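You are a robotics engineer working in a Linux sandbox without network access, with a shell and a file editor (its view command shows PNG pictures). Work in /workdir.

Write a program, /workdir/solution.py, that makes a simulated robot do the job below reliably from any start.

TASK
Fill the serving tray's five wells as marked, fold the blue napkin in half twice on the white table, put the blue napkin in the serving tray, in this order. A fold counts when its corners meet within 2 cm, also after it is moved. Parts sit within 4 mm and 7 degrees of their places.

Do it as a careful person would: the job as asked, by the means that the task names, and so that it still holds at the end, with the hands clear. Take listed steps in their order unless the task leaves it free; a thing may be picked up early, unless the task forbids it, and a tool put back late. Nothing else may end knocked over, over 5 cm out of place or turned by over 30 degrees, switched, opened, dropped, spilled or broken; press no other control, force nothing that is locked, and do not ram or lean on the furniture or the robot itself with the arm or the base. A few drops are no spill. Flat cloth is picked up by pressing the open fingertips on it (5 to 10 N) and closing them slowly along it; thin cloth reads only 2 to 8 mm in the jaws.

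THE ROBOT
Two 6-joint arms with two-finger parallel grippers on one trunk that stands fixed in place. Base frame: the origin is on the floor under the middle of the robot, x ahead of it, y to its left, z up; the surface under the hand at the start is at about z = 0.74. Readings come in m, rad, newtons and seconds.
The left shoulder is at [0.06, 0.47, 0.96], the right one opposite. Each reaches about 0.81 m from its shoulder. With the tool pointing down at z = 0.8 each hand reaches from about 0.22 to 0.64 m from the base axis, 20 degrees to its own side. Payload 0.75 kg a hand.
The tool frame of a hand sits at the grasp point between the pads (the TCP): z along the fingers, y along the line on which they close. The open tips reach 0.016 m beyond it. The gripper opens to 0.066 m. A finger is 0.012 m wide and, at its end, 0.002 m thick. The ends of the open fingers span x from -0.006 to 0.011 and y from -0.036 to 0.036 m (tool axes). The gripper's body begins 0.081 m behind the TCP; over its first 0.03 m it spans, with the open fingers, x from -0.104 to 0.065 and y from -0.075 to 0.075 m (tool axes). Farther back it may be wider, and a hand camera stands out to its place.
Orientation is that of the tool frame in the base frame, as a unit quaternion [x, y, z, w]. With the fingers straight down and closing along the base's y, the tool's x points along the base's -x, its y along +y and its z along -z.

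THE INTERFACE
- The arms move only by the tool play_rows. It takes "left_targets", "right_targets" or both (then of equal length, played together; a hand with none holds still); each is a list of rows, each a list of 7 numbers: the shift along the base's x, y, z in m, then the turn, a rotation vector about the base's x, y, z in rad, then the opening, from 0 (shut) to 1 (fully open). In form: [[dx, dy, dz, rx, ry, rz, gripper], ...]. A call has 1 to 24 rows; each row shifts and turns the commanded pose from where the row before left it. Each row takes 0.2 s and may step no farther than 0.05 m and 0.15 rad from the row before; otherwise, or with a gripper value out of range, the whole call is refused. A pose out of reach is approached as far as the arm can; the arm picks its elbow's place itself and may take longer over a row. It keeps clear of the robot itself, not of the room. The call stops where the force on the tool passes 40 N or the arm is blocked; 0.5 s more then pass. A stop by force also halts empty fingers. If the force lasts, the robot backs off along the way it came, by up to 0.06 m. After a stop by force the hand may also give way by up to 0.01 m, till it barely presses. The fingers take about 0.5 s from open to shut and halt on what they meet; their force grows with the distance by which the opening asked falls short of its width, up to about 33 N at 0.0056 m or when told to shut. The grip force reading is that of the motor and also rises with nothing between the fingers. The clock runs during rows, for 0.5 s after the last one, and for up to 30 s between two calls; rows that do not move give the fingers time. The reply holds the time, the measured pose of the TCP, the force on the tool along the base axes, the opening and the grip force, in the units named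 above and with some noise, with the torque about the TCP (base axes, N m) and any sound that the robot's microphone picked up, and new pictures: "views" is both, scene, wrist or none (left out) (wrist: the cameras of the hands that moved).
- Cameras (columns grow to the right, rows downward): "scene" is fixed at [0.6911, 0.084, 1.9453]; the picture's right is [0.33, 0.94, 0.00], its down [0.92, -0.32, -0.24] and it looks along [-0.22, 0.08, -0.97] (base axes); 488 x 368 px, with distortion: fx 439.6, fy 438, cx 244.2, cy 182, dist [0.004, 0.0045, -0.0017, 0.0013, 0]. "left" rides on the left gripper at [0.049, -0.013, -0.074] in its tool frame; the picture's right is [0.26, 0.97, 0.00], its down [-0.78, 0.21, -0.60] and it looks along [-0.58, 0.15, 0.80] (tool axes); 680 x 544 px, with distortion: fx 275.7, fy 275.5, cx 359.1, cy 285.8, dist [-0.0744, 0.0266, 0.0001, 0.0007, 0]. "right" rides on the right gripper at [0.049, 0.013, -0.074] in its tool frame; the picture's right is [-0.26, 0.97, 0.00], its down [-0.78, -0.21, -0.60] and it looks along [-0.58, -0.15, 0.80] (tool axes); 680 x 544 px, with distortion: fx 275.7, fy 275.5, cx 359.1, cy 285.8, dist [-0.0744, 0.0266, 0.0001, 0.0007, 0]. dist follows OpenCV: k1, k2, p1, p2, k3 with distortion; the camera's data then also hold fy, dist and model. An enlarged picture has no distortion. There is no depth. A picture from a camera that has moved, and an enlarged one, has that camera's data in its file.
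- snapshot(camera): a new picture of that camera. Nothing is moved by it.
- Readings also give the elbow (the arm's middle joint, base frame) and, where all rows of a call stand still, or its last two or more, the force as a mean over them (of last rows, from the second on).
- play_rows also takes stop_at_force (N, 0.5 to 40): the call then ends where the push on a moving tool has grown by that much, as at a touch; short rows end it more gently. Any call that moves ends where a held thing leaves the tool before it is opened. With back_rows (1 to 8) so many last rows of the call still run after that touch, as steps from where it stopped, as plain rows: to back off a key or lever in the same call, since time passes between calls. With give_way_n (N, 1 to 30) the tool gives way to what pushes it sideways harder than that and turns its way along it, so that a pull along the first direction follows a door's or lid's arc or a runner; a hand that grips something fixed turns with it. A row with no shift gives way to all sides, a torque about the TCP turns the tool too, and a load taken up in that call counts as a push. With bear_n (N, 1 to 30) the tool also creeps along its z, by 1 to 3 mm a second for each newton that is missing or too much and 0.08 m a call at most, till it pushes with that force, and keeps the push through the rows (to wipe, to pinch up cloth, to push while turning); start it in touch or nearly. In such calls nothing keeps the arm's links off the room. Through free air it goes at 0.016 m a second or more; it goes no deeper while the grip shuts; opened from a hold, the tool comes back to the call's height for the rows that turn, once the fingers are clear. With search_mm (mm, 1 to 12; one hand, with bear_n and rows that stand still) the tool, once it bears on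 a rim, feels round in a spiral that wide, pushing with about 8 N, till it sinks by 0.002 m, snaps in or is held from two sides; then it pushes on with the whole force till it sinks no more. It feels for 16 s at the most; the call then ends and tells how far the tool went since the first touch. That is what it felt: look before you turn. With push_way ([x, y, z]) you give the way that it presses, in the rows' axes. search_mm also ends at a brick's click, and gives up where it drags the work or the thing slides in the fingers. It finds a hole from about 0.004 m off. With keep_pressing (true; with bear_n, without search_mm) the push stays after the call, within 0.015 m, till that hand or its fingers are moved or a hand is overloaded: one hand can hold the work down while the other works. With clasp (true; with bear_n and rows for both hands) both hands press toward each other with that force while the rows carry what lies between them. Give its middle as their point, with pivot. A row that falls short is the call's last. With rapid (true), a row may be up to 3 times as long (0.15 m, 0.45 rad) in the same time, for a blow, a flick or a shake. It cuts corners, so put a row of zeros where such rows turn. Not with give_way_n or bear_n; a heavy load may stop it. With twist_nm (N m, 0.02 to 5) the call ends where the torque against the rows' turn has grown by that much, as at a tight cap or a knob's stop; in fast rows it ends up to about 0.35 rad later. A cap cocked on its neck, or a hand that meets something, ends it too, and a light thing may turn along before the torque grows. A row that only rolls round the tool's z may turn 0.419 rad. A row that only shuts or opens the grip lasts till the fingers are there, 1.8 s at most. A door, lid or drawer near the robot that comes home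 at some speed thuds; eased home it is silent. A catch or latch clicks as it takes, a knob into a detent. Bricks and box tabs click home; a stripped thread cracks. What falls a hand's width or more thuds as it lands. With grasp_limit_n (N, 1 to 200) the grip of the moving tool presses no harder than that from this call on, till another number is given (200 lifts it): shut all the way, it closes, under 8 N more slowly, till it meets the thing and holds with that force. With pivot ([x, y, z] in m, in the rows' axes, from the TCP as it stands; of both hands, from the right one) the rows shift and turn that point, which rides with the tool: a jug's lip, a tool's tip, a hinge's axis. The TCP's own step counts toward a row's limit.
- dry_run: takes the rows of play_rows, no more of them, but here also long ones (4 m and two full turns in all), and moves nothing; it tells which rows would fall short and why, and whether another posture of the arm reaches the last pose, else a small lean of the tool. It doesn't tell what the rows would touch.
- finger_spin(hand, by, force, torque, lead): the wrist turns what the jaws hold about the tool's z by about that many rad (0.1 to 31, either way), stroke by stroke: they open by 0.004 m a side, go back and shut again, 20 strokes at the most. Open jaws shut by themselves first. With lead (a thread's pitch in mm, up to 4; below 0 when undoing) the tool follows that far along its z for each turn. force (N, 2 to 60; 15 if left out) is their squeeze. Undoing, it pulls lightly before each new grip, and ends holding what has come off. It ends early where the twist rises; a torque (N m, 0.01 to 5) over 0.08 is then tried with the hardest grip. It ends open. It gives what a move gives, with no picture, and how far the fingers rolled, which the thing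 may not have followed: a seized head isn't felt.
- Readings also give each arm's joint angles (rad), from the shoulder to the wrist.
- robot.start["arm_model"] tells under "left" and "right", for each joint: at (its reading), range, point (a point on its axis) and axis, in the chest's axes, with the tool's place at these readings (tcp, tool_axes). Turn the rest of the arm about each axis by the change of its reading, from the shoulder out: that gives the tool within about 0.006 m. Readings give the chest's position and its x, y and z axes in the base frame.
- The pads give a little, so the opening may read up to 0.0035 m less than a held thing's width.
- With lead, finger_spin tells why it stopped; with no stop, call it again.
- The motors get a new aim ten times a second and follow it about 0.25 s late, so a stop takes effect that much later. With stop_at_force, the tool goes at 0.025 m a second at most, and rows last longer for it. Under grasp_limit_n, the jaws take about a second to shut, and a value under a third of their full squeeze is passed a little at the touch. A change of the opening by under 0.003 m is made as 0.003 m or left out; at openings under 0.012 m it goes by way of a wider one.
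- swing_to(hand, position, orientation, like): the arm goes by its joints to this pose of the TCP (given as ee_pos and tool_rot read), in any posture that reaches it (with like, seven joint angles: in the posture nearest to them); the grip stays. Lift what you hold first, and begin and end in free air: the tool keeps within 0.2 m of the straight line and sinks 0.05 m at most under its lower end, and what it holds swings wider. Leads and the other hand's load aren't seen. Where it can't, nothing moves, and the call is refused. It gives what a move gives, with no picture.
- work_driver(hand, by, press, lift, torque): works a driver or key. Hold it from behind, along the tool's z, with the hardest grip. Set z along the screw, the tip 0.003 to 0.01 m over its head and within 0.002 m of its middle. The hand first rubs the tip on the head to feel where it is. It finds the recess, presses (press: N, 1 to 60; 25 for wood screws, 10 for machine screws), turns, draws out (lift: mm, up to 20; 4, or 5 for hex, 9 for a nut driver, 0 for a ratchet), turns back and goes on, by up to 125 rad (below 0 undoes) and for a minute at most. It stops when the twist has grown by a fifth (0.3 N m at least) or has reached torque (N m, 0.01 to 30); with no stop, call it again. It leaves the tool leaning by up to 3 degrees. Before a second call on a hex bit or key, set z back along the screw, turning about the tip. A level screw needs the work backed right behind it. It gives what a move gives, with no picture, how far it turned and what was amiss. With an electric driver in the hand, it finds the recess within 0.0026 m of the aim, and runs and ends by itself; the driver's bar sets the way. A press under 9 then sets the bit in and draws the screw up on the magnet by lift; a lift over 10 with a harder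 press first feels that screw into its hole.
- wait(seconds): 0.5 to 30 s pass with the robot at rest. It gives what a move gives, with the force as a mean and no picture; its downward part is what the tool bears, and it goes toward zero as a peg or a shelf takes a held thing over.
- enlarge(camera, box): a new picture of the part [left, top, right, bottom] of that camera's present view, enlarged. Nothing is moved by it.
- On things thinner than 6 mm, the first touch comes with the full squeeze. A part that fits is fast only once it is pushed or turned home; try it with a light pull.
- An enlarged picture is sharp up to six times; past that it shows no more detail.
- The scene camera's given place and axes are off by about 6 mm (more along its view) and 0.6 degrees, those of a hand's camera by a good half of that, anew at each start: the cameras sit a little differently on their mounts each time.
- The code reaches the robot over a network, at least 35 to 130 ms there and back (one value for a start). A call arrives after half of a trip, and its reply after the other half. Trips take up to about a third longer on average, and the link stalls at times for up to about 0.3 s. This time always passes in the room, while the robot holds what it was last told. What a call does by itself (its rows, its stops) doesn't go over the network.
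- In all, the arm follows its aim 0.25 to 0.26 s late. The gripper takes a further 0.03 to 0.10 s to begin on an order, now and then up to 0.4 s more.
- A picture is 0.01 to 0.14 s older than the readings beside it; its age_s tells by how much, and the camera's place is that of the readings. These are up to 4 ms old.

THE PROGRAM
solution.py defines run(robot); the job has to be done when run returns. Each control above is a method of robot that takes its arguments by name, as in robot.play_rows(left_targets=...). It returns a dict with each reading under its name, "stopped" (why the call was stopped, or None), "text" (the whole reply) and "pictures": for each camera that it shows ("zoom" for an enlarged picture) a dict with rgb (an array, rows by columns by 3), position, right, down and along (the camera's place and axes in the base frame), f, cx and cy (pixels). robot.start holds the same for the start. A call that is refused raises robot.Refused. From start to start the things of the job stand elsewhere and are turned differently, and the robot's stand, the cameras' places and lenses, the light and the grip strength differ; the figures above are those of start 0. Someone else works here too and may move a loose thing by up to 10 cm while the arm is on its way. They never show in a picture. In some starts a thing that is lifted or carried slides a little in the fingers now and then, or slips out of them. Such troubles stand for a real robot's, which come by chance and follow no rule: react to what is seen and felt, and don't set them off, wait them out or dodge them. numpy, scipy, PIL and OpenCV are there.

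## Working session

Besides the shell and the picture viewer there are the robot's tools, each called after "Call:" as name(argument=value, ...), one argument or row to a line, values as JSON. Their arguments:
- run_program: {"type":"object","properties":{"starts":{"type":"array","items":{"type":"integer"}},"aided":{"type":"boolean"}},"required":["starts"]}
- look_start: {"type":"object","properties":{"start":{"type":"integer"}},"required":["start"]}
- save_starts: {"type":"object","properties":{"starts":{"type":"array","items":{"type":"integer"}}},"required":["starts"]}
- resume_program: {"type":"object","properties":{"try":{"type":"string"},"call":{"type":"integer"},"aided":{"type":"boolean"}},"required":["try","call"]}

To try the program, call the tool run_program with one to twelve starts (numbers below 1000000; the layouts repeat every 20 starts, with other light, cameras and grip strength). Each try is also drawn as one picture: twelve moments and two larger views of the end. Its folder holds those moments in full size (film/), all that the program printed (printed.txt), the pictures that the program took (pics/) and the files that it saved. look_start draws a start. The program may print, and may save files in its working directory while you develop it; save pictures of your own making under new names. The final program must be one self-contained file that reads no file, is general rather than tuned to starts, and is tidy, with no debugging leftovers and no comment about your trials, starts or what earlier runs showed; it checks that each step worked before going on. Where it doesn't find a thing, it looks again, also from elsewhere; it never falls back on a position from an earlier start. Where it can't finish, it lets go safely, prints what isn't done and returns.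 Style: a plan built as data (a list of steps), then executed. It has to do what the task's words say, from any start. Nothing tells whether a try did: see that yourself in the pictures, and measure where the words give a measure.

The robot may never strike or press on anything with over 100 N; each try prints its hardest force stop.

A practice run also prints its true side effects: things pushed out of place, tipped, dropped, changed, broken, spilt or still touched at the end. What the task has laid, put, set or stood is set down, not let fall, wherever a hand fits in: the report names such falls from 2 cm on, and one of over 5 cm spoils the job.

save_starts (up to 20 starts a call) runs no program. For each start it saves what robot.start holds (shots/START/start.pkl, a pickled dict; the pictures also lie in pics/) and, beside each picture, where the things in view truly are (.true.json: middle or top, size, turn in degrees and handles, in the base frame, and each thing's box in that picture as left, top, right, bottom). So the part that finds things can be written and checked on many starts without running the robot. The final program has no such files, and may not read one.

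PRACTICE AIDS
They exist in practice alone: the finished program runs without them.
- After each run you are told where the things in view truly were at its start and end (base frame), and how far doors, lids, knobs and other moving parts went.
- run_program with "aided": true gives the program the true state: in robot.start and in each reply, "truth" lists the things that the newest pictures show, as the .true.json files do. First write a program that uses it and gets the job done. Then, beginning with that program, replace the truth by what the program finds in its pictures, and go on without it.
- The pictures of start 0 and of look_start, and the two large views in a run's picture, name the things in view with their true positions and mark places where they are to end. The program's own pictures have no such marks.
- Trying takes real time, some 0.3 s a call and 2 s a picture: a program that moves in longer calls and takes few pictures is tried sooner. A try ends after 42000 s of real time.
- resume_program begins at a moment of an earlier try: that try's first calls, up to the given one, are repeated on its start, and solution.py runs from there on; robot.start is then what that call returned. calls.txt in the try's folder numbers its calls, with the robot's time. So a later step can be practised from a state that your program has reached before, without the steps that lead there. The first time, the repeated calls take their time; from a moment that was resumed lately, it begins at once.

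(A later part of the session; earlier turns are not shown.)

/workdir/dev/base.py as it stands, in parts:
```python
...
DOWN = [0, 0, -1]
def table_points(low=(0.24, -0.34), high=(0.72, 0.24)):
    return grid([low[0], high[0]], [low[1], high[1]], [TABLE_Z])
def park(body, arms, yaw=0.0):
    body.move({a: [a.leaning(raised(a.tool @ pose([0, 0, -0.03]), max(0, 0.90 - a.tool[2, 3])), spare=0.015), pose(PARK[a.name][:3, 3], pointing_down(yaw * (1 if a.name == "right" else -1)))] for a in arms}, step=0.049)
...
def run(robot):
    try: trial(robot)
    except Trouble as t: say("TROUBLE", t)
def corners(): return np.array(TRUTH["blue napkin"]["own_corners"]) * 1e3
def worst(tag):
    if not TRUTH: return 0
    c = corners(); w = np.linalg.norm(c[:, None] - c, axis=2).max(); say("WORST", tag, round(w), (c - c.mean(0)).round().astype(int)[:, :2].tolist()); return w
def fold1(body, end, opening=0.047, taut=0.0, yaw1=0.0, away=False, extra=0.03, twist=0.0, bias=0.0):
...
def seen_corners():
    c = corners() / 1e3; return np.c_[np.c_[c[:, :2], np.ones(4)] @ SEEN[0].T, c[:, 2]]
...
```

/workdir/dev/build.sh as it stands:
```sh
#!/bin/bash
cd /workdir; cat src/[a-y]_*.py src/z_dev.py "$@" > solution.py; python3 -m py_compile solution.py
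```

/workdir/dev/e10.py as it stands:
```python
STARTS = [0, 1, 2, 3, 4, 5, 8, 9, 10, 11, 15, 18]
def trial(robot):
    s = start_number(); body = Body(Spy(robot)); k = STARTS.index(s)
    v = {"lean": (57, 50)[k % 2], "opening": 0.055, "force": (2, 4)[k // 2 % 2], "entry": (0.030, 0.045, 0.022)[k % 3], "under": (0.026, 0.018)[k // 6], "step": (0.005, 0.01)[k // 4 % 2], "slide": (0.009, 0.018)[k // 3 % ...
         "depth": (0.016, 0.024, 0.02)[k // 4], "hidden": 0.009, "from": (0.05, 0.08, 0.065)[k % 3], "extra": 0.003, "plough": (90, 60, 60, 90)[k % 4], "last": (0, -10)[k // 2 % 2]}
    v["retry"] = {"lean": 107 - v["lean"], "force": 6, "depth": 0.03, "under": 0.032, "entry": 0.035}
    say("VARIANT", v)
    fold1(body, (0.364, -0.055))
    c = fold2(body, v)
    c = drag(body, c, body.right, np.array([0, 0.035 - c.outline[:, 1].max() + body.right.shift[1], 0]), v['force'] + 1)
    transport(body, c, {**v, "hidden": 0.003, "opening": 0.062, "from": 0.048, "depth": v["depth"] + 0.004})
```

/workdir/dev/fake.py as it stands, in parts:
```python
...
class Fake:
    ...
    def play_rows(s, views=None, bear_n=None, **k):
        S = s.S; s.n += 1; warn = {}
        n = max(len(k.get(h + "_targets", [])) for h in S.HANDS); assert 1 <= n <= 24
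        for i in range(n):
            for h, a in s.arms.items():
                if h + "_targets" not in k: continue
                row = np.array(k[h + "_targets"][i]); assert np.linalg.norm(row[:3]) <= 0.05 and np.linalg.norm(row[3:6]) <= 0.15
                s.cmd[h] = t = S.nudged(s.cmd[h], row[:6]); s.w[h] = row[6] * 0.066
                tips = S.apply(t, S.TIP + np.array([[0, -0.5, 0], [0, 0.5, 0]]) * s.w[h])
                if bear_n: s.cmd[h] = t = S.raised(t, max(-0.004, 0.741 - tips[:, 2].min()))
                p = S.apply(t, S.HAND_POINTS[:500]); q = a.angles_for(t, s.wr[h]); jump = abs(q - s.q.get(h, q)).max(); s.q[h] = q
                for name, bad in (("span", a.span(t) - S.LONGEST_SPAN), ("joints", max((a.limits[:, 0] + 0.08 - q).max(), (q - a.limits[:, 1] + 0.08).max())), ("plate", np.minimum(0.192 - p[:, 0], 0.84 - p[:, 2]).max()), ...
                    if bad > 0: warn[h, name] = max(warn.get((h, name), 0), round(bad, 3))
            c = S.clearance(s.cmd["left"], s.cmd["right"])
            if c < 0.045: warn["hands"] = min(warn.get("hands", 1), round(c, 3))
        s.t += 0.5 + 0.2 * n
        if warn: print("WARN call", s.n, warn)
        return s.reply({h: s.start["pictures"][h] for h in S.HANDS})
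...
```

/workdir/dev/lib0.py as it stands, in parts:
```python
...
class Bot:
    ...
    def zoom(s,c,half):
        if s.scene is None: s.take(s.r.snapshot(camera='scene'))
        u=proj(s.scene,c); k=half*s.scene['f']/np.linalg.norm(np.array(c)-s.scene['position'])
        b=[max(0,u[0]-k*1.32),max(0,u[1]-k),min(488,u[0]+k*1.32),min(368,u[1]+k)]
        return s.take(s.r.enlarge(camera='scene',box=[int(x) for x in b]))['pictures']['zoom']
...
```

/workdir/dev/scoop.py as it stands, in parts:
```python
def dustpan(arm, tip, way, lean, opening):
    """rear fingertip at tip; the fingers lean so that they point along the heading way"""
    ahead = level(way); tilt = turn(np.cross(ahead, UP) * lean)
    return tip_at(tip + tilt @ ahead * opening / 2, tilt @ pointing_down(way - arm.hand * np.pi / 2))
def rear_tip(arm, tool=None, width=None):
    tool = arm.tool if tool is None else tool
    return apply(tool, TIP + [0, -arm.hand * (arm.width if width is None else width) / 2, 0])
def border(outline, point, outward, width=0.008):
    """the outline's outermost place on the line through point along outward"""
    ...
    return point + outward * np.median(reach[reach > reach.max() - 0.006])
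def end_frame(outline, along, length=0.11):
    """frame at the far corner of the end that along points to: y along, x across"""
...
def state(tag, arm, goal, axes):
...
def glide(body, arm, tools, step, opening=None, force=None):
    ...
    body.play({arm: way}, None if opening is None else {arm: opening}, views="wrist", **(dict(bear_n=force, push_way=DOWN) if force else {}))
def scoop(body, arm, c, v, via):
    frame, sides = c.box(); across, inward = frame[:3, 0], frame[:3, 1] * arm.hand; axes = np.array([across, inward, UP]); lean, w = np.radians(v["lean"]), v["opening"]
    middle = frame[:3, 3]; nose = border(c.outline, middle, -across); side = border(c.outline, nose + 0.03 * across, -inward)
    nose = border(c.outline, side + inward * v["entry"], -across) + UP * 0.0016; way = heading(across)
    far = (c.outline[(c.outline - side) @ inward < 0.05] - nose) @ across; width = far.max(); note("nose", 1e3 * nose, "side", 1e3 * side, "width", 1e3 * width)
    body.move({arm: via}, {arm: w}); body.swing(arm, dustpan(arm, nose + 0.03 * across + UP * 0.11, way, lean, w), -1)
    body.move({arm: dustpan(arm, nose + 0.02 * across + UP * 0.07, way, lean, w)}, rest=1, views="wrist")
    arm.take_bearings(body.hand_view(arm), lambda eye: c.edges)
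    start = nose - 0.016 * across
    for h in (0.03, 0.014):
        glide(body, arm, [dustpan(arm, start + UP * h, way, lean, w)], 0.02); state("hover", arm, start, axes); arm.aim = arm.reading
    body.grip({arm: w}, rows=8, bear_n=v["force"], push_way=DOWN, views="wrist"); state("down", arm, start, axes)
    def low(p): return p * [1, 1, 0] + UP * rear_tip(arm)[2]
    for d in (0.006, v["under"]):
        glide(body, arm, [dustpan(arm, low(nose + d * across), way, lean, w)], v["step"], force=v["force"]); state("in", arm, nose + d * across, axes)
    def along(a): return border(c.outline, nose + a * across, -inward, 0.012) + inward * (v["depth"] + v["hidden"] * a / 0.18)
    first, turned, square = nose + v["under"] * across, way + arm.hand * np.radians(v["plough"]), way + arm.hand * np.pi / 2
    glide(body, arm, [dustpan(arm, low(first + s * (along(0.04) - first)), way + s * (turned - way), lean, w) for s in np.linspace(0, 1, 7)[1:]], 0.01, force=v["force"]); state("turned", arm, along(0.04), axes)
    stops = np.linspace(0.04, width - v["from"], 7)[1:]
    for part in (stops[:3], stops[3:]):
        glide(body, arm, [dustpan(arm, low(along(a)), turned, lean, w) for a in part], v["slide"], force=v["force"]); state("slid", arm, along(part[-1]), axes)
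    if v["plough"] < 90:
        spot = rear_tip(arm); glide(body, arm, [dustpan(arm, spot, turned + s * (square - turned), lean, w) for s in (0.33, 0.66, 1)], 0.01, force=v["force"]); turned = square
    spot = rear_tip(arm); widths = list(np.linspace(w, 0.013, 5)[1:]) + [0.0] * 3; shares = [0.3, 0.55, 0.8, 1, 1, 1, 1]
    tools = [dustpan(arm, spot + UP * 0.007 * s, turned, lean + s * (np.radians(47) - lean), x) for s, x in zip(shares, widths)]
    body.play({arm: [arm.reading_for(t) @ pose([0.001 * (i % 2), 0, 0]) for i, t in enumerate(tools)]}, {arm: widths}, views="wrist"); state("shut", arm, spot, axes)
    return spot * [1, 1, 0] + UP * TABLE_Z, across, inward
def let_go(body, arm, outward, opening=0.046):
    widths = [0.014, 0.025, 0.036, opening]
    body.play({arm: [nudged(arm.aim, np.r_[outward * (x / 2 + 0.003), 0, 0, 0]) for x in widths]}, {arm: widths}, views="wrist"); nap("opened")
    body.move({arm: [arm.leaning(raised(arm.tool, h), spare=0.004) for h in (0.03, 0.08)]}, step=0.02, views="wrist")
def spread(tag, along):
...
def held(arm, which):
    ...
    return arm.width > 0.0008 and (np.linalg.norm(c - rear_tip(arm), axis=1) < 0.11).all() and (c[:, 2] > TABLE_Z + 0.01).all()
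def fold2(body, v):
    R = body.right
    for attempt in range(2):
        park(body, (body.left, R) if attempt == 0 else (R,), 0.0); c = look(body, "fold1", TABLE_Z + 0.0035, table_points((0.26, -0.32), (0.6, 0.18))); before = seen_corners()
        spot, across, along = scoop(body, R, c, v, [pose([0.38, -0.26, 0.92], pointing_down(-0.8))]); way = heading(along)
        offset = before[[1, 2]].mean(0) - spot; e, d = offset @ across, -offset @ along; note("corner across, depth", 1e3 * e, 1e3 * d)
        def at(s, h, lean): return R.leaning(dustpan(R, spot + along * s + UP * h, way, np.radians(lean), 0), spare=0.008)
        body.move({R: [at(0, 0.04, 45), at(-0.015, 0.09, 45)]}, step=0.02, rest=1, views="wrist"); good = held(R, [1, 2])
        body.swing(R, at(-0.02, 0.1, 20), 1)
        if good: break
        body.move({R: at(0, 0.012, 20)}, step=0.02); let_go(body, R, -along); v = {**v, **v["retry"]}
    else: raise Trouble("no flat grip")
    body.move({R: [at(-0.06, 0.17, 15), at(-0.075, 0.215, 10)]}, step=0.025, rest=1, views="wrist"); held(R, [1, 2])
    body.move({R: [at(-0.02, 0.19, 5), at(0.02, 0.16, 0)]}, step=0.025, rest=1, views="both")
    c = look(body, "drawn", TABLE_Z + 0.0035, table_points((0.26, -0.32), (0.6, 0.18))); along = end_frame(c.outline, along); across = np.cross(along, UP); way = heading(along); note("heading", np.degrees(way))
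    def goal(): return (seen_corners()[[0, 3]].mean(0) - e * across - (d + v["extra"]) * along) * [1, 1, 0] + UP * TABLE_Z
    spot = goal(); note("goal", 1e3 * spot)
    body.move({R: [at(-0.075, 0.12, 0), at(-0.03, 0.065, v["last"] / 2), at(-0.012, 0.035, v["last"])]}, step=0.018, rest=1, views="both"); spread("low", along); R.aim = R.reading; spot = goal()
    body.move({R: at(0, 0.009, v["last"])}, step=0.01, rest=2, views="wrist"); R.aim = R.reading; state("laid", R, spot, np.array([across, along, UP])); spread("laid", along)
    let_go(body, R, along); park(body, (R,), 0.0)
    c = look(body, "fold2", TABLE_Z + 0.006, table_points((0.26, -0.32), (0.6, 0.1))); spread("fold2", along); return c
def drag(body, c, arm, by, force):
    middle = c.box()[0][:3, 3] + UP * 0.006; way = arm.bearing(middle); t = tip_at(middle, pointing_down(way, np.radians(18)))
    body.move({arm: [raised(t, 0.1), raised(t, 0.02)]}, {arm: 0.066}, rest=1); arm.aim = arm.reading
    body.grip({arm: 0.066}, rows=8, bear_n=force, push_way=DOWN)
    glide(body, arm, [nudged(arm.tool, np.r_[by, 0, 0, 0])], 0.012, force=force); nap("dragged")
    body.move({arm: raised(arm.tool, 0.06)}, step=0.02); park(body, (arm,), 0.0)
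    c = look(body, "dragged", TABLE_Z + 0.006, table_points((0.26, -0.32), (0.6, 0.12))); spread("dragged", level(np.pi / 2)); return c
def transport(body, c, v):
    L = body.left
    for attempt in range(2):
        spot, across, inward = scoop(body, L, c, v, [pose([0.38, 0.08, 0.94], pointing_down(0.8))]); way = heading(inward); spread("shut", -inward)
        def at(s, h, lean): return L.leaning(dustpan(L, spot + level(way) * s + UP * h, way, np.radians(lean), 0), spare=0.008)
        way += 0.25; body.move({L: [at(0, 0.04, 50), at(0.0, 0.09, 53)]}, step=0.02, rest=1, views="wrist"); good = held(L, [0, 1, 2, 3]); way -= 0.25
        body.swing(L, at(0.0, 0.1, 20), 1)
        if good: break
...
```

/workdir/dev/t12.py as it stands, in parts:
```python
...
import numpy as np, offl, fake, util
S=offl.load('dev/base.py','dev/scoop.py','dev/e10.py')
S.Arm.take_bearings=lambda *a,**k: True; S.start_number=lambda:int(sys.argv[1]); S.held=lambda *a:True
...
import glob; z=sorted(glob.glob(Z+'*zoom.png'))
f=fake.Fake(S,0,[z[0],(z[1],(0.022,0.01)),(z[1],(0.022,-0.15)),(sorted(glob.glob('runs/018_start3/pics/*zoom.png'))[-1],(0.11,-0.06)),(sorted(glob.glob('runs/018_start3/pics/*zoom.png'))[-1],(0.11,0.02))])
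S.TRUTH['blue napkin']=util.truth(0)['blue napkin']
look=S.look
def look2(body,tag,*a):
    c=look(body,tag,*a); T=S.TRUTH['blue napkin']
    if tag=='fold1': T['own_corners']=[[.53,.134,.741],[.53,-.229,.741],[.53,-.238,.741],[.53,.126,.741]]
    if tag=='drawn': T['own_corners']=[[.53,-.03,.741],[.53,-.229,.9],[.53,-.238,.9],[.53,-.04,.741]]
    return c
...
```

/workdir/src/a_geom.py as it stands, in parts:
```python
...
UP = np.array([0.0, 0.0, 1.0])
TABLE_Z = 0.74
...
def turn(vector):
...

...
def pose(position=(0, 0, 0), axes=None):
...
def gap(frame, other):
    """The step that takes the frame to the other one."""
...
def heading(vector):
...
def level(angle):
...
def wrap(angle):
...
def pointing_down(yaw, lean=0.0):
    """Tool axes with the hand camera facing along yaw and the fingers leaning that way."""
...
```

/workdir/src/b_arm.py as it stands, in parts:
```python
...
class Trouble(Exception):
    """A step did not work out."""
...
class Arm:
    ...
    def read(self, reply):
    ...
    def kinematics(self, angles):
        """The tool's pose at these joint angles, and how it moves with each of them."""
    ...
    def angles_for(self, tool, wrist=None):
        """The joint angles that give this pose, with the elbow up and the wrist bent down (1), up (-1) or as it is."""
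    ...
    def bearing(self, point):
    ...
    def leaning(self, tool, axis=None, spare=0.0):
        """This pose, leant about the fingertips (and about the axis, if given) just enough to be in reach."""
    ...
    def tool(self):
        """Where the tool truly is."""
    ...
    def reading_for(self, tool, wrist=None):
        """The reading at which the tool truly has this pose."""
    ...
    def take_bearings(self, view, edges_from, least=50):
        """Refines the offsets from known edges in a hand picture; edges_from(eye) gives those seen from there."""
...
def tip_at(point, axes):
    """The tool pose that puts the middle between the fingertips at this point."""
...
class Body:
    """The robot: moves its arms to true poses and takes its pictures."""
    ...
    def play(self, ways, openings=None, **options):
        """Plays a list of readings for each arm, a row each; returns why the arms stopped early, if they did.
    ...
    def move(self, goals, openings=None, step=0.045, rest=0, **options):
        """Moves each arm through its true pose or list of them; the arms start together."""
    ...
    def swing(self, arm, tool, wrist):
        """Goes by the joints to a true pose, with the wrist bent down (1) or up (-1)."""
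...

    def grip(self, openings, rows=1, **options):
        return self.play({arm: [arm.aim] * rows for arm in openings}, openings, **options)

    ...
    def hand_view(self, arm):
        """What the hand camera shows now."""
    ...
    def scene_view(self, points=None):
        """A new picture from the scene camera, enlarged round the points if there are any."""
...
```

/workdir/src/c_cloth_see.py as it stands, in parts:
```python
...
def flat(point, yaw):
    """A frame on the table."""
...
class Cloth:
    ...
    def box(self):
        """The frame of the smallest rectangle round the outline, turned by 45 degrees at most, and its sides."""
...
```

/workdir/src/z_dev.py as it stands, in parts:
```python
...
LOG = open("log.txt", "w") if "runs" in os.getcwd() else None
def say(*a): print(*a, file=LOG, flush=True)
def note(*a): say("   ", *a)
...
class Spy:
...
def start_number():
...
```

```bash
cd /workdir && python3 - <<'E'
s=open('src/b_arm.py').read()
s=s.replace('''    def grip(self, openings, rows=1''','''    def bend(self, arm, tool, wrist, **options):
        """Goes to a true pose with the wrist bent the other way, by rows that lead through the straight wrist."""
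        ends = arm.angles_for(arm.aim), arm.angles_for(arm.reading_for(tool, wrist), wrist)
        poses = [arm.kinematics(ends[0] + share * (ends[1] - ends[0]))[0] for share in np.linspace(0, 1, 41)]
        lengths = np.array([gap(*pair) for pair in zip(poses, poses[1:])]).reshape(-1, 2, 3)
        count = int(np.ceil(40 * (np.linalg.norm(lengths, axis=2) / [0.025, 0.12]).max()))
        way = [arm.kinematics(ends[0] + share * (ends[1] - ends[0]))[0] for share in np.linspace(0, 1, count + 1)[1:]]
        self.play({arm: way + way[-1:]}, **options)
        note("bend", np.degrees(ends[0]), np.degrees(ends[1]), np.degrees(arm.angles), count)
        return arm.angles[4] * wrist > 0

    def grip(self, openings, rows=1''')
open('src/b_arm.py','w').write(s)

s=open('dev/base.py').read()
s=s.replace("""    except Trouble as t: say("TROUBLE", t)""","""    except Trouble as t: say("TROUBLE", t)
    except Exception:
        import traceback; say("CRASH", traceback.format_exc())
        if LOG is None: raise""")
open('dev/base.py','w').write(s)

s=open('dev/scoop.py').read()
head=s[:s.index("def scoop(")]
mid=s[s.index("def let_go("):s.index("def fold2(")]
new='''class Hold:
    """a flat grip on the napkin's end: spot is the cloth's point at the fingertips, as it lay"""
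    def __init__(s, arm, spot, across, inward, angle):
        s.arm, s.spot, s.across, s.inward = arm, spot, across, inward
        s.flat = dustpan(arm, spot, heading(across) + arm.hand * angle, np.pi / 2, 0)
    def at(s, point, flip, inward=None):
        """the tool with its tips at the point and the held edge turned up by flip"""
        yaw = 0 if inward is None else heading(inward) - heading(s.inward)
        return tip_at(point, turn(UP * yaw) @ turn(np.cross(UP, s.inward) * np.radians(flip)) @ s.flat[:3, :3])
def scoop(body, arm, c, v, via):
    frame, sides = c.box(); across, inward = frame[:3, 0], frame[:3, 1] * arm.hand; axes = np.array([across, inward, UP]); lean, w = np.radians(v["lean"]), v["opening"]
    middle = frame[:3, 3]; nose = border(c.outline, middle, -across); side = border(c.outline, nose + 0.02 * across, -inward)
    nose = border(c.outline, side + inward * v["entry"], -across)
    far = (c.outline[(c.outline - side) @ inward < 0.05] - nose) @ across; width = far.max(); note("nose", 1e3 * nose, "side", 1e3 * side, "width", 1e3 * width)
    def way(angle): return heading(across) + arm.hand * np.radians(angle)
    first = way(v["first"]); ahead = level(way(v["first"] / 2)); start = nose - 0.014 * ahead
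    body.move({arm: via}, {arm: w}); body.swing(arm, dustpan(arm, nose + 0.03 * across + UP * 0.11, first, lean, w), -1)
    body.move({arm: dustpan(arm, nose + 0.02 * across + UP * 0.07, first, lean, w)}, rest=1, views="wrist")
    arm.take_bearings(body.hand_view(arm), lambda eye: c.edges)
    for h, back in ((0.028, 0.008), (0.010, 0.0)):
        glide(body, arm, [dustpan(arm, start - back * ahead + UP * h, first, lean, w)], 0.02); state("hover", arm, start, axes); arm.aim = arm.reading
    body.grip({arm: w}, rows=7, bear_n=v["force"], push_way=DOWN, views="wrist"); state("down", arm, start, axes)
    floor = rear_tip(arm)[2]
    def low(p, lift=0.0): return p * [1, 1, 0] + UP * (floor + lift)
    under = nose + v["under"] * ahead
    glide(body, arm, [dustpan(arm, low(under, v["dip"]), first, lean, w)], v["step"]); state("in", arm, under, axes)
    def along(a): return border(c.outline, nose + a * across, -inward, 0.012) + inward * (v["depth"] + v["hidden"] * a / 0.18)
    turned = way(v["plough"])
    glide(body, arm, [dustpan(arm, low(under + s * (along(0.045) - under), v["dip"] + s * v["rise"]), first + s * (turned - first), lean, w) for s in np.linspace(0, 1, 11)[1:]], 0.01); state("turned", arm, along(0.045), axes)
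    stops = np.linspace(0.045, width - v["from"], 5)[1:]
    glide(body, arm, [dustpan(arm, low(along(a), v["dip"] + v["rise"]), turned, lean, w) for a in stops], v["slide"]); state("slid", arm, along(stops[-1]), axes)
    if v["grip"] != v["plough"]:
        glide(body, arm, [dustpan(arm, low(along(stops[-1]), v["dip"] + v["rise"]), turned + s * (way(v["grip"]) - turned), lean, w) for s in (0.33, 0.66, 1)], 0.01); turned = way(v["grip"])
    arm.aim = arm.reading
    spot = rear_tip(arm); widths = list(np.linspace(w, 0.013, 5)[1:]) + [0.0] * 3; shares = [0.3, 0.55, 0.8, 1, 1, 1, 1]
    tools = [dustpan(arm, spot + UP * 0.008 * s, turned, lean + s * (np.radians(47) - lean), x) for s, x in zip(shares, widths)]
    body.play({arm: [arm.reading_for(t) @ pose([0.001 * (i % 2), 0, 0]) for i, t in enumerate(tools)]}, {arm: widths}, views="wrist"); state("shut", arm, spot, axes)
    return Hold(arm, rear_tip(arm) * [1, 1, 0] + UP * TABLE_Z, across, inward, np.radians(v["grip"]))
def lift(body, hold, which):
    arm = hold.arm; bearing = arm.bearing(hold.spot); now = heading(arm.tool[:3, 2])
    body.move({arm: dustpan(arm, hold.spot + UP * 0.045, bearing + np.clip(wrap(now - bearing), -0.3, 0.3), np.radians(52), 0)}, step=0.02, rest=1, views="wrist"); good = held(arm, which)
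    if not body.bend(arm, dustpan(arm, hold.spot + UP * 0.10 - 0.01 * hold.inward, bearing, np.radians(20), 0), 1, views="wrist"): raise Trouble("wrist not back")
    return good and held(arm, which)
'''
tail='''def fold2(body, v):
    R = body.right
    for attempt in range(2):
        park(body, (body.left, R) if attempt == 0 else (R,), 0.0); c = look(body, "fold1", TABLE_Z + 0.0035, table_points((0.26, -0.32), (0.6, 0.18))); before = seen_corners()
        hold = scoop(body, R, c, v, [pose([0.38, -0.26, 0.92], pointing_down(-0.8))]); spot, across, along = hold.spot, hold.across, hold.inward
        offset = before[[1, 2]].mean(0) - spot; e, d = offset @ across, -offset @ along; note("corner across, depth", 1e3 * e, 1e3 * d)
        def at(s, h, flip): return R.leaning(hold.at(spot + along * s + UP * h, flip, along), spare=0.008)
        if lift(body, hold, [1, 2]): break
        body.move({R: [at(-0.03, 0.06, 80), at(-0.05, 0.012, 70)]}, step=0.02); let_go(body, R, -along); v = {**v, **v["retry"]}
    else: raise Trouble("no flat grip")
    body.move({R: [at(-0.02, 0.16, 75), at(-0.03, 0.205, 80)]}, step=0.025, rest=1, views="wrist"); held(R, [1, 2])
    body.move({R: [at(0.03, 0.185, 85), at(0.07, 0.155, 90)]}, step=0.025, rest=1, views="both")
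    c = look(body, "drawn", TABLE_Z + 0.0035, table_points((0.26, -0.32), (0.6, 0.18))); along = end_frame(c.outline, along); across = np.cross(along, UP); note("heading", np.degrees(heading(along)))
    def goal(): return (seen_corners()[[0, 3]].mean(0) - e * across - (d + v["extra"]) * along) * [1, 1, 0] + UP * TABLE_Z
    spot = goal(); note("goal", 1e3 * spot)
    body.move({R: [at(-0.075, 0.12, 90), at(-0.03, 0.065, (90 + v["last"]) / 2), at(-0.012, 0.035, v["last"])]}, step=0.018, rest=1, views="both"); spread("low", along); R.aim = R.reading; spot = goal()
    body.move({R: at(0, 0.009, v["last"])}, step=0.01, rest=2, views="both"); R.aim = R.reading; state("laid", R, spot, np.array([across, along, UP])); spread("laid", along)
    let_go(body, R, along); park(body, (R,), 0.0)
    c = look(body, "fold2", TABLE_Z + 0.006, table_points((0.26, -0.32), (0.6, 0.1))); spread("fold2", along); return c
def transport(body, c, v):
    L = body.left
    for attempt in range(2):
        hold = scoop(body, L, c, v, [pose([0.38, 0.08, 0.94], pointing_down(0.8))]); spot, inward = hold.spot, hold.inward; spread("shut", -inward)
        def at(s, h, flip, side=0.0): return L.leaning(hold.at(spot + (inward + side * np.cross(UP, inward)) * s + UP * h, flip, inward), spare=0.008)
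        if lift(body, hold, [0, 1, 2, 3]): break
        body.move({L: [at(-0.02, 0.06, 80), at(-0.04, 0.012, 70)]}, step=0.02); let_go(body, L, -inward); park(body, (L,), 0.0); v = {**v, **v["retry"]}
        c = look(body, "again", TABLE_Z + 0.006, table_points((0.26, -0.32), (0.6, 0.1))); spread("again", -inward)
    else: raise Trouble("no flat grip on four")
    body.move({L: [at(0.0, 0.2, 80), at(0.0, 0.27, 90)]}, step=0.03, rest=1, views="both"); held(L, [0, 1, 2, 3])
    spot, inward = np.array([0.33, 0.09, TABLE_Z]) + L.shift * [1, 1, 0], level(np.radians(-10)); k = -v["skew"]
    body.move({L: at(0.19, 0.26, 90, k)}, step=0.03, rest=1, views="both"); body.scene_view(table_points((0.3, -0.2), (0.6, 0.2)))
    body.move({L: [at(0.18, 0.2, 90, k), at(0.1, 0.1, 80, k), at(0.025, 0.024, 70, k), at(0, 0.012, 70)]}, step=0.018, rest=1, views="both"); L.aim = L.reading; spread("laid", -inward)
    let_go(body, L, -inward); park(body, (L,), 0.0)
    look(body, "moved", TABLE_Z + 0.006, table_points((0.26, -0.2), (0.6, 0.2))); spread("moved", -inward)
'''
open('dev/scoop.py','w').write(head+new+mid+tail)
open('dev/e10.py','w').write('''STARTS = [0, 1, 2, 3, 4, 5, 8, 9, 10, 11, 15, 18]
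def trial(robot):
    s = start_number(); body = Body(Spy(robot)); k = STARTS.index(s)
    v = {"lean": 57, "opening": 0.055, "force": 3, "step": 0.0035, "slide": 0.008, "hidden": 0.009, "from": 0.045, "extra": 0.003,
         **({"entry": 0.028, "first": 0, "under": 0.022}, {"entry": 0.012, "first": 30, "under": 0.018}, {"entry": 0.018, "first": 15, "under": 0.018})[k % 3],
         "plough": (45, 55)[k // 3 % 2], "grip": (55, 55, 70, 70)[k // 3], "depth": (0.012, 0.016)[k % 2], "dip": (0.0, -0.002)[k // 2 % 2], "rise": (0.002, 0.005)[k // 6], "last": (90, 100)[k // 2 % 2]}
    v["retry"] = {"force": 5, "depth": 0.02, "under": 0.026, "entry": 0.03, "first": 0, "dip": -0.003}
    say("VARIANT", v)
    fold1(body, (0.364, -0.06))
    c = fold2(body, v)
    transport(body, c, {**v, "hidden": 0.0, "opening": 0.062, "from": 0.05, "depth": v["depth"] + 0.005, "grip": (90, 70)[k % 2], "skew": (0.0, 0.45)[k // 2 % 2]})
''')
s=open('dev/fake.py').read()
s=s.replace("q = a.angles_for(t, s.wr[h]); jump","s.wr[h] = min((1, -1), key=lambda x: abs(a.angles_for(t, x) - s.q.get(h, a.angles)).max()); q = a.angles_for(t, s.wr[h]); jump")
open('dev/fake.py','w').write(s)
s=open('dev/t12.py').read()
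s=s.replace("(0.022,-0.15)","(0.022,-0.11)").replace(",(0.11,-0.06)),(sorted(glob.glob('runs/018_start3/pics/*zoom.png'))[-1],(0.11,0.02))]",",(0.11,-0.01))]").replace("[.53,-.03,.741]","[.53,.015,.741]").replace("[.53,-.04,.741]","[.53,.005,.741]")
open('dev/t12.py','w').write(s)
E
python3 dev/t12.py 1 2>&1 | cut -c1-200 | sed -n '21,200p'; for s in 0 2 10 18; do python3 dev/t12.py $s 2>&1 | grep -E "WARN|Error|Trace"; echo; done
```

```text
13 30.0 [('left', array([236., 570., 984.]), array([-27., -29., 129.,  -0.,  80., -27.])), ('right', array([ 236., -510.,  984.]), array([ -9., -33., 132.,  -0.,  82.,  -9.]))]
    seen [444.7 -56.5] -0.2 [192.5 377.5] 0.516 18
    nose [ 348.  -231.9  740. ] side [ 372.4 -244.   740. ] width 183.93876328330853
15 31.9 [('right', array([ 358., -277.,  904.]), array([ 33.,  10., 105.,   0.,  65.,  79.]))]
16 33.9 [('right', array([ 378., -232.,  850.]), array([ 41.,   5., 146.,  19., -29.,  79.]))]
17 34.8 [('right', array([ 368., -232.,  810.]), array([ 43.,  14., 148.,  17., -40.,  84.]))]
18 36.1 [('right', array([ 327., -238.,  768.]), array([ 50.,  24., 154.,  21., -55.,  87.]))]
19 37.0 [('right', array([ 334., -235.,  750.]), array([ 48.,  30., 150.,  18., -57.,  90.]))]
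WARN call 20 {('right', 'plate'): np.float64(0.003)}
20 38.9 [('right', array([ 334., -235.,  741.]), array([ 48.,  32., 150.,  18., -59.,  91.]))]
21 41.6 [('right', array([ 365., -227.,  741.]), array([ 44.,  32., 145.,  15., -54.,  89.]))]
22 44.3 [('right', array([ 393., -225.,  743.]), array([ 30.,  33., 140., -16., -50.,  93.]))]
23 47.4 [('right', array([ 487., -219.,  743.]), array([ 23.,  37., 121., -31., -38., 103.]))]
24 48.7 [('right', array([ 487., -219.,  743.]), array([ 19.,  38., 118., -51., -40., 112.]))]
25 50.6 [('right', array([ 487., -220.,  750.]), array([ 19.,  36., 117., -62., -29., 122.]))]
    corner across, depth 35.432422841498855 28.54224044008409
26 51.7 [('right', array([ 486., -220.,  784.]), array([ 21.,  31., 123., -44., -30., 113.]))]
WARN call 27 {('right', 'singular'): np.float64(0.107)}
27 54.0 [('right', array([ 486., -230.,  840.]), array([ 29.,  23., 102.,   1.,  35.,  88.]))]
    bend [ 21.3  30.9 122.9 -44.1 -30.2 113. ] [ 28.7  22.5 102.3   1.1  35.1  87.5] [ 28.7  22.5 102.3   1.1  35.1  87.5] 8
28 56.7 [('right', array([ 486., -251.,  945.]), array([ 32.,   6., 110., -21.,  31.,  50.]))]
29 58.6 [('right', array([ 487., -151.,  895.]), array([ 46.,  24.,  93., -37.,  44.,  69.]))]
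    seen [ 444.7 -176.5] -0.2 [192.5 377.5] 0.516 18
    heading 92.2025832386892
    goal [487.8 -36.3 740. ]
31 61.1 [('right', array([488., -49., 775.]), array([ 54.,  49.,  74., -42.,  42.,  79.]))]
32 62.6 [('right', array([488., -37., 749.]), array([ 54.,  53.,  70., -42.,  42.,  81.]))]
33 63.9 [('right', array([488., -33., 749.]), array([ 56.,  57.,  61., -40.,  47.,  78.]))]
34 65.4 [('right', array([488., -33., 829.]), array([ 56.,  49.,  61., -35.,  53.,  71.]))]
35 68.7 [('right', array([ 237., -523.,  984.]), array([ -9., -33., 132.,  -0.,  82.,  -9.]))]
    seen [443.9 -84.6] 9.7 [193.4 197.8] 0.267 5
    nose [334.8 -16.1 740. ] side [363.9   1.1 740. ] width 188.134533815411
37 71.6 [('left', array([355.,  99., 924.]), array([51., 32., 67.,  0., 81., 96.]))]
38 73.6 [('left', array([364., -11., 850.]), array([ 70.,  33.,  96.,  98., -40.,  22.]))]
39 74.5 [('left', array([355., -13., 810.]), array([ 71.,  37.,  97.,  92., -41.,  31.]))]
40 75.8 [('left', array([313., -14., 768.]), array([ 77.,  42.,  99.,  89., -44.,  41.]))]
41 76.7 [('left', array([321., -15., 750.]), array([ 76.,  45.,  97.,  86., -44.,  43.]))]
WARN call 42 {('left', 'plate'): 0}
42 78.6 [('left', array([321., -15., 741.]), array([ 76.,  46.,  97.,  85., -44.,  45.]))]
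WARN call 43 {('left', 'plate'): 0}
43 81.3 [('left', array([353., -18., 741.]), array([ 72.,  48.,  94.,  84., -41.,  42.]))]
44 84.0 [('left', array([381., -18., 743.]), array([ 64.,  45.,  98.,  56., -29.,  54.]))]
45 87.1 [('left', array([473.,  -3., 743.]), array([ 53.,  50.,  88.,  48., -20.,  53.]))]
46 89.0 [('left', array([473.,  -3., 743.]), array([ 44.,  50.,  88., -45., -19., 124.]))]
47 90.9 [('left', array([472.,  -2., 750.]), array([ 45.,  49.,  87., -82., -12., 161.]))]
48 92.0 [('left', array([472.,  -1., 784.]), array([ 44.,  44.,  91., -63., -14., 142.]))]
WARN call 49 {('left', 'singular'): np.float64(0.117)}
49 94.9 [('left', array([470.,   9., 840.]), array([48., 46., 61.,  0., 54., 89.]))]
    bend [ 44.2  44.5  91.2 -63.1 -14.3 142.3] [47.9 45.7 60.5  0.5 53.7 88.8] [47.9 45.7 60.5  0.5 53.7 88.8] 11
50 97.2 [('left', array([ 472.,   -1., 1010.]), array([ 55.,  38.,  47., -21.,  69.,  71.]))]
51 99.7 [('left', array([ 516.,   57., 1000.]), array([ 49.,  38.,  47., -20.,  73., 136.]))]
53 104.4 [('left', array([329.,  90., 752.]), array([ 67.,  43.,  87., -32.,  61., 169.]))]
WARN call 54 {('left', 'joints'): np.float64(0.026), ('left', 'plate'): np.float64(0.002)}
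54 105.7 [('left', array([283.,  98., 744.]), array([ 69.,  41.,  92., -31.,  60., 172.]))]
WARN call 55 {('left', 'joints'): np.float64(0.008), ('left', 'plate'): np.float64(0.002)}
55 107.2 [('left', array([283.,  98., 824.]), array([ 69.,  32.,  90., -29.,  69., 166.]))]
56 110.3 [('left', array([236., 583., 984.]), array([-27., -29., 129.,  -0.,  80., -27.]))]
    seen [443.9 -84.6] 9.7 [193.4 197.8] 0.267 5
WARN call 20 {('right', 'plate'): np.float64(0.003)}
WARN call 21 {('right', 'plate'): np.float64(0.003)}
WARN call 27 {('right', 'singular'): np.float64(0.111)}
WARN call 41 {('left', 'plate'): np.float64(0.001)}
WARN call 42 {('left', 'plate'): np.float64(0.005)}
WARN call 43 {('left', 'plate'): np.float64(0.001)}
WARN call 47 {('left', 'joints'): np.float64(0.001)}
WARN call 49 {('left', 'singular'): np.float64(0.125)}
WARN call 54 {('left', 'joints'): np.float64(0.001), ('left', 'plate'): 0}

WARN call 20 {('right', 'plate'): np.float64(0.003)}
WARN call 21 {('right', 'plate'): np.float64(0.003), ('right', 'table'): np.float64(0.001)}
WARN call 22 {('right', 'table'): np.float64(0.001)}
WARN call 27 {('right', 'singular'): np.float64(0.111)}
WARN call 33 {('right', 'span'): np.float64(0.002)}
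WARN call 42 {('left', 'plate'): 0}
WARN call 43 {('left', 'plate'): np.float64(0.001)}
WARN call 49 {('left', 'singular'): np.float64(0.125)}
WARN call 54 {('left', 'joints'): np.float64(0.001), ('left', 'plate'): 0}

WARN call 20 {('right', 'plate'): np.float64(0.003)}
WARN call 21 {('right', 'plate'): np.float64(0.003)}
WARN call 27 {('right', 'singular'): np.float64(0.111)}
WARN call 42 {('left', 'plate'): 0}
WARN call 43 {('left', 'plate'): 0}
WARN call 47 {('left', 'joints'): np.float64(0.01)}
WARN call 49 {('left', 'singular'): np.float64(0.125)}
WARN call 54 {('left', 'joints'): np.float64(0.001), ('left', 'plate'): 0}

WARN call 20 {('right', 'plate'): np.float64(0.003)}
WARN call 21 {('right', 'plate'): np.float64(0.003), ('right', 'table'): np.float64(0.001)}
WARN call 22 {('right', 'table'): 0}
WARN call 27 {('right', 'singular'): np.float64(0.107)}
WARN call 33 {('right', 'span'): np.float64(0.011), ('right', 'joints'): np.float64(0.055)}
WARN call 34 {('right', 'span'): np.float64(0.001)}
WARN call 42 {('left', 'plate'): 0}
WARN call 43 {('left', 'plate'): np.float64(0.001)}
WARN call 49 {('left', 'singular'): np.float64(0.117)}
WARN call 54 {('left', 'joints'): np.float64(0.026), ('left', 'plate'): np.float64(0.002)}
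WARN call 55 {('left', 'joints'): np.float64(0.008), ('left', 'plate'): np.float64(0.002)}
```

```bash
cd /workdir && sed -i 's/np.array(\[0.33, 0.09, TABLE_Z\]) + L.shift \* \[1, 1, 0\], level(np.radians(-10))/np.array([0.345, 0.09, TABLE_Z]) + L.shift * [1, 1, 0], level(np.radians(-25))/' dev/scoop.py && for s in 0 1 18; do python3 dev/t12.py $s 2>&1 | grep -E "WARN call 5|Error|Trace"; done; dev/build.sh dev/base.py dev/scoop.py dev/e10.py
```

```text
(no output)
```

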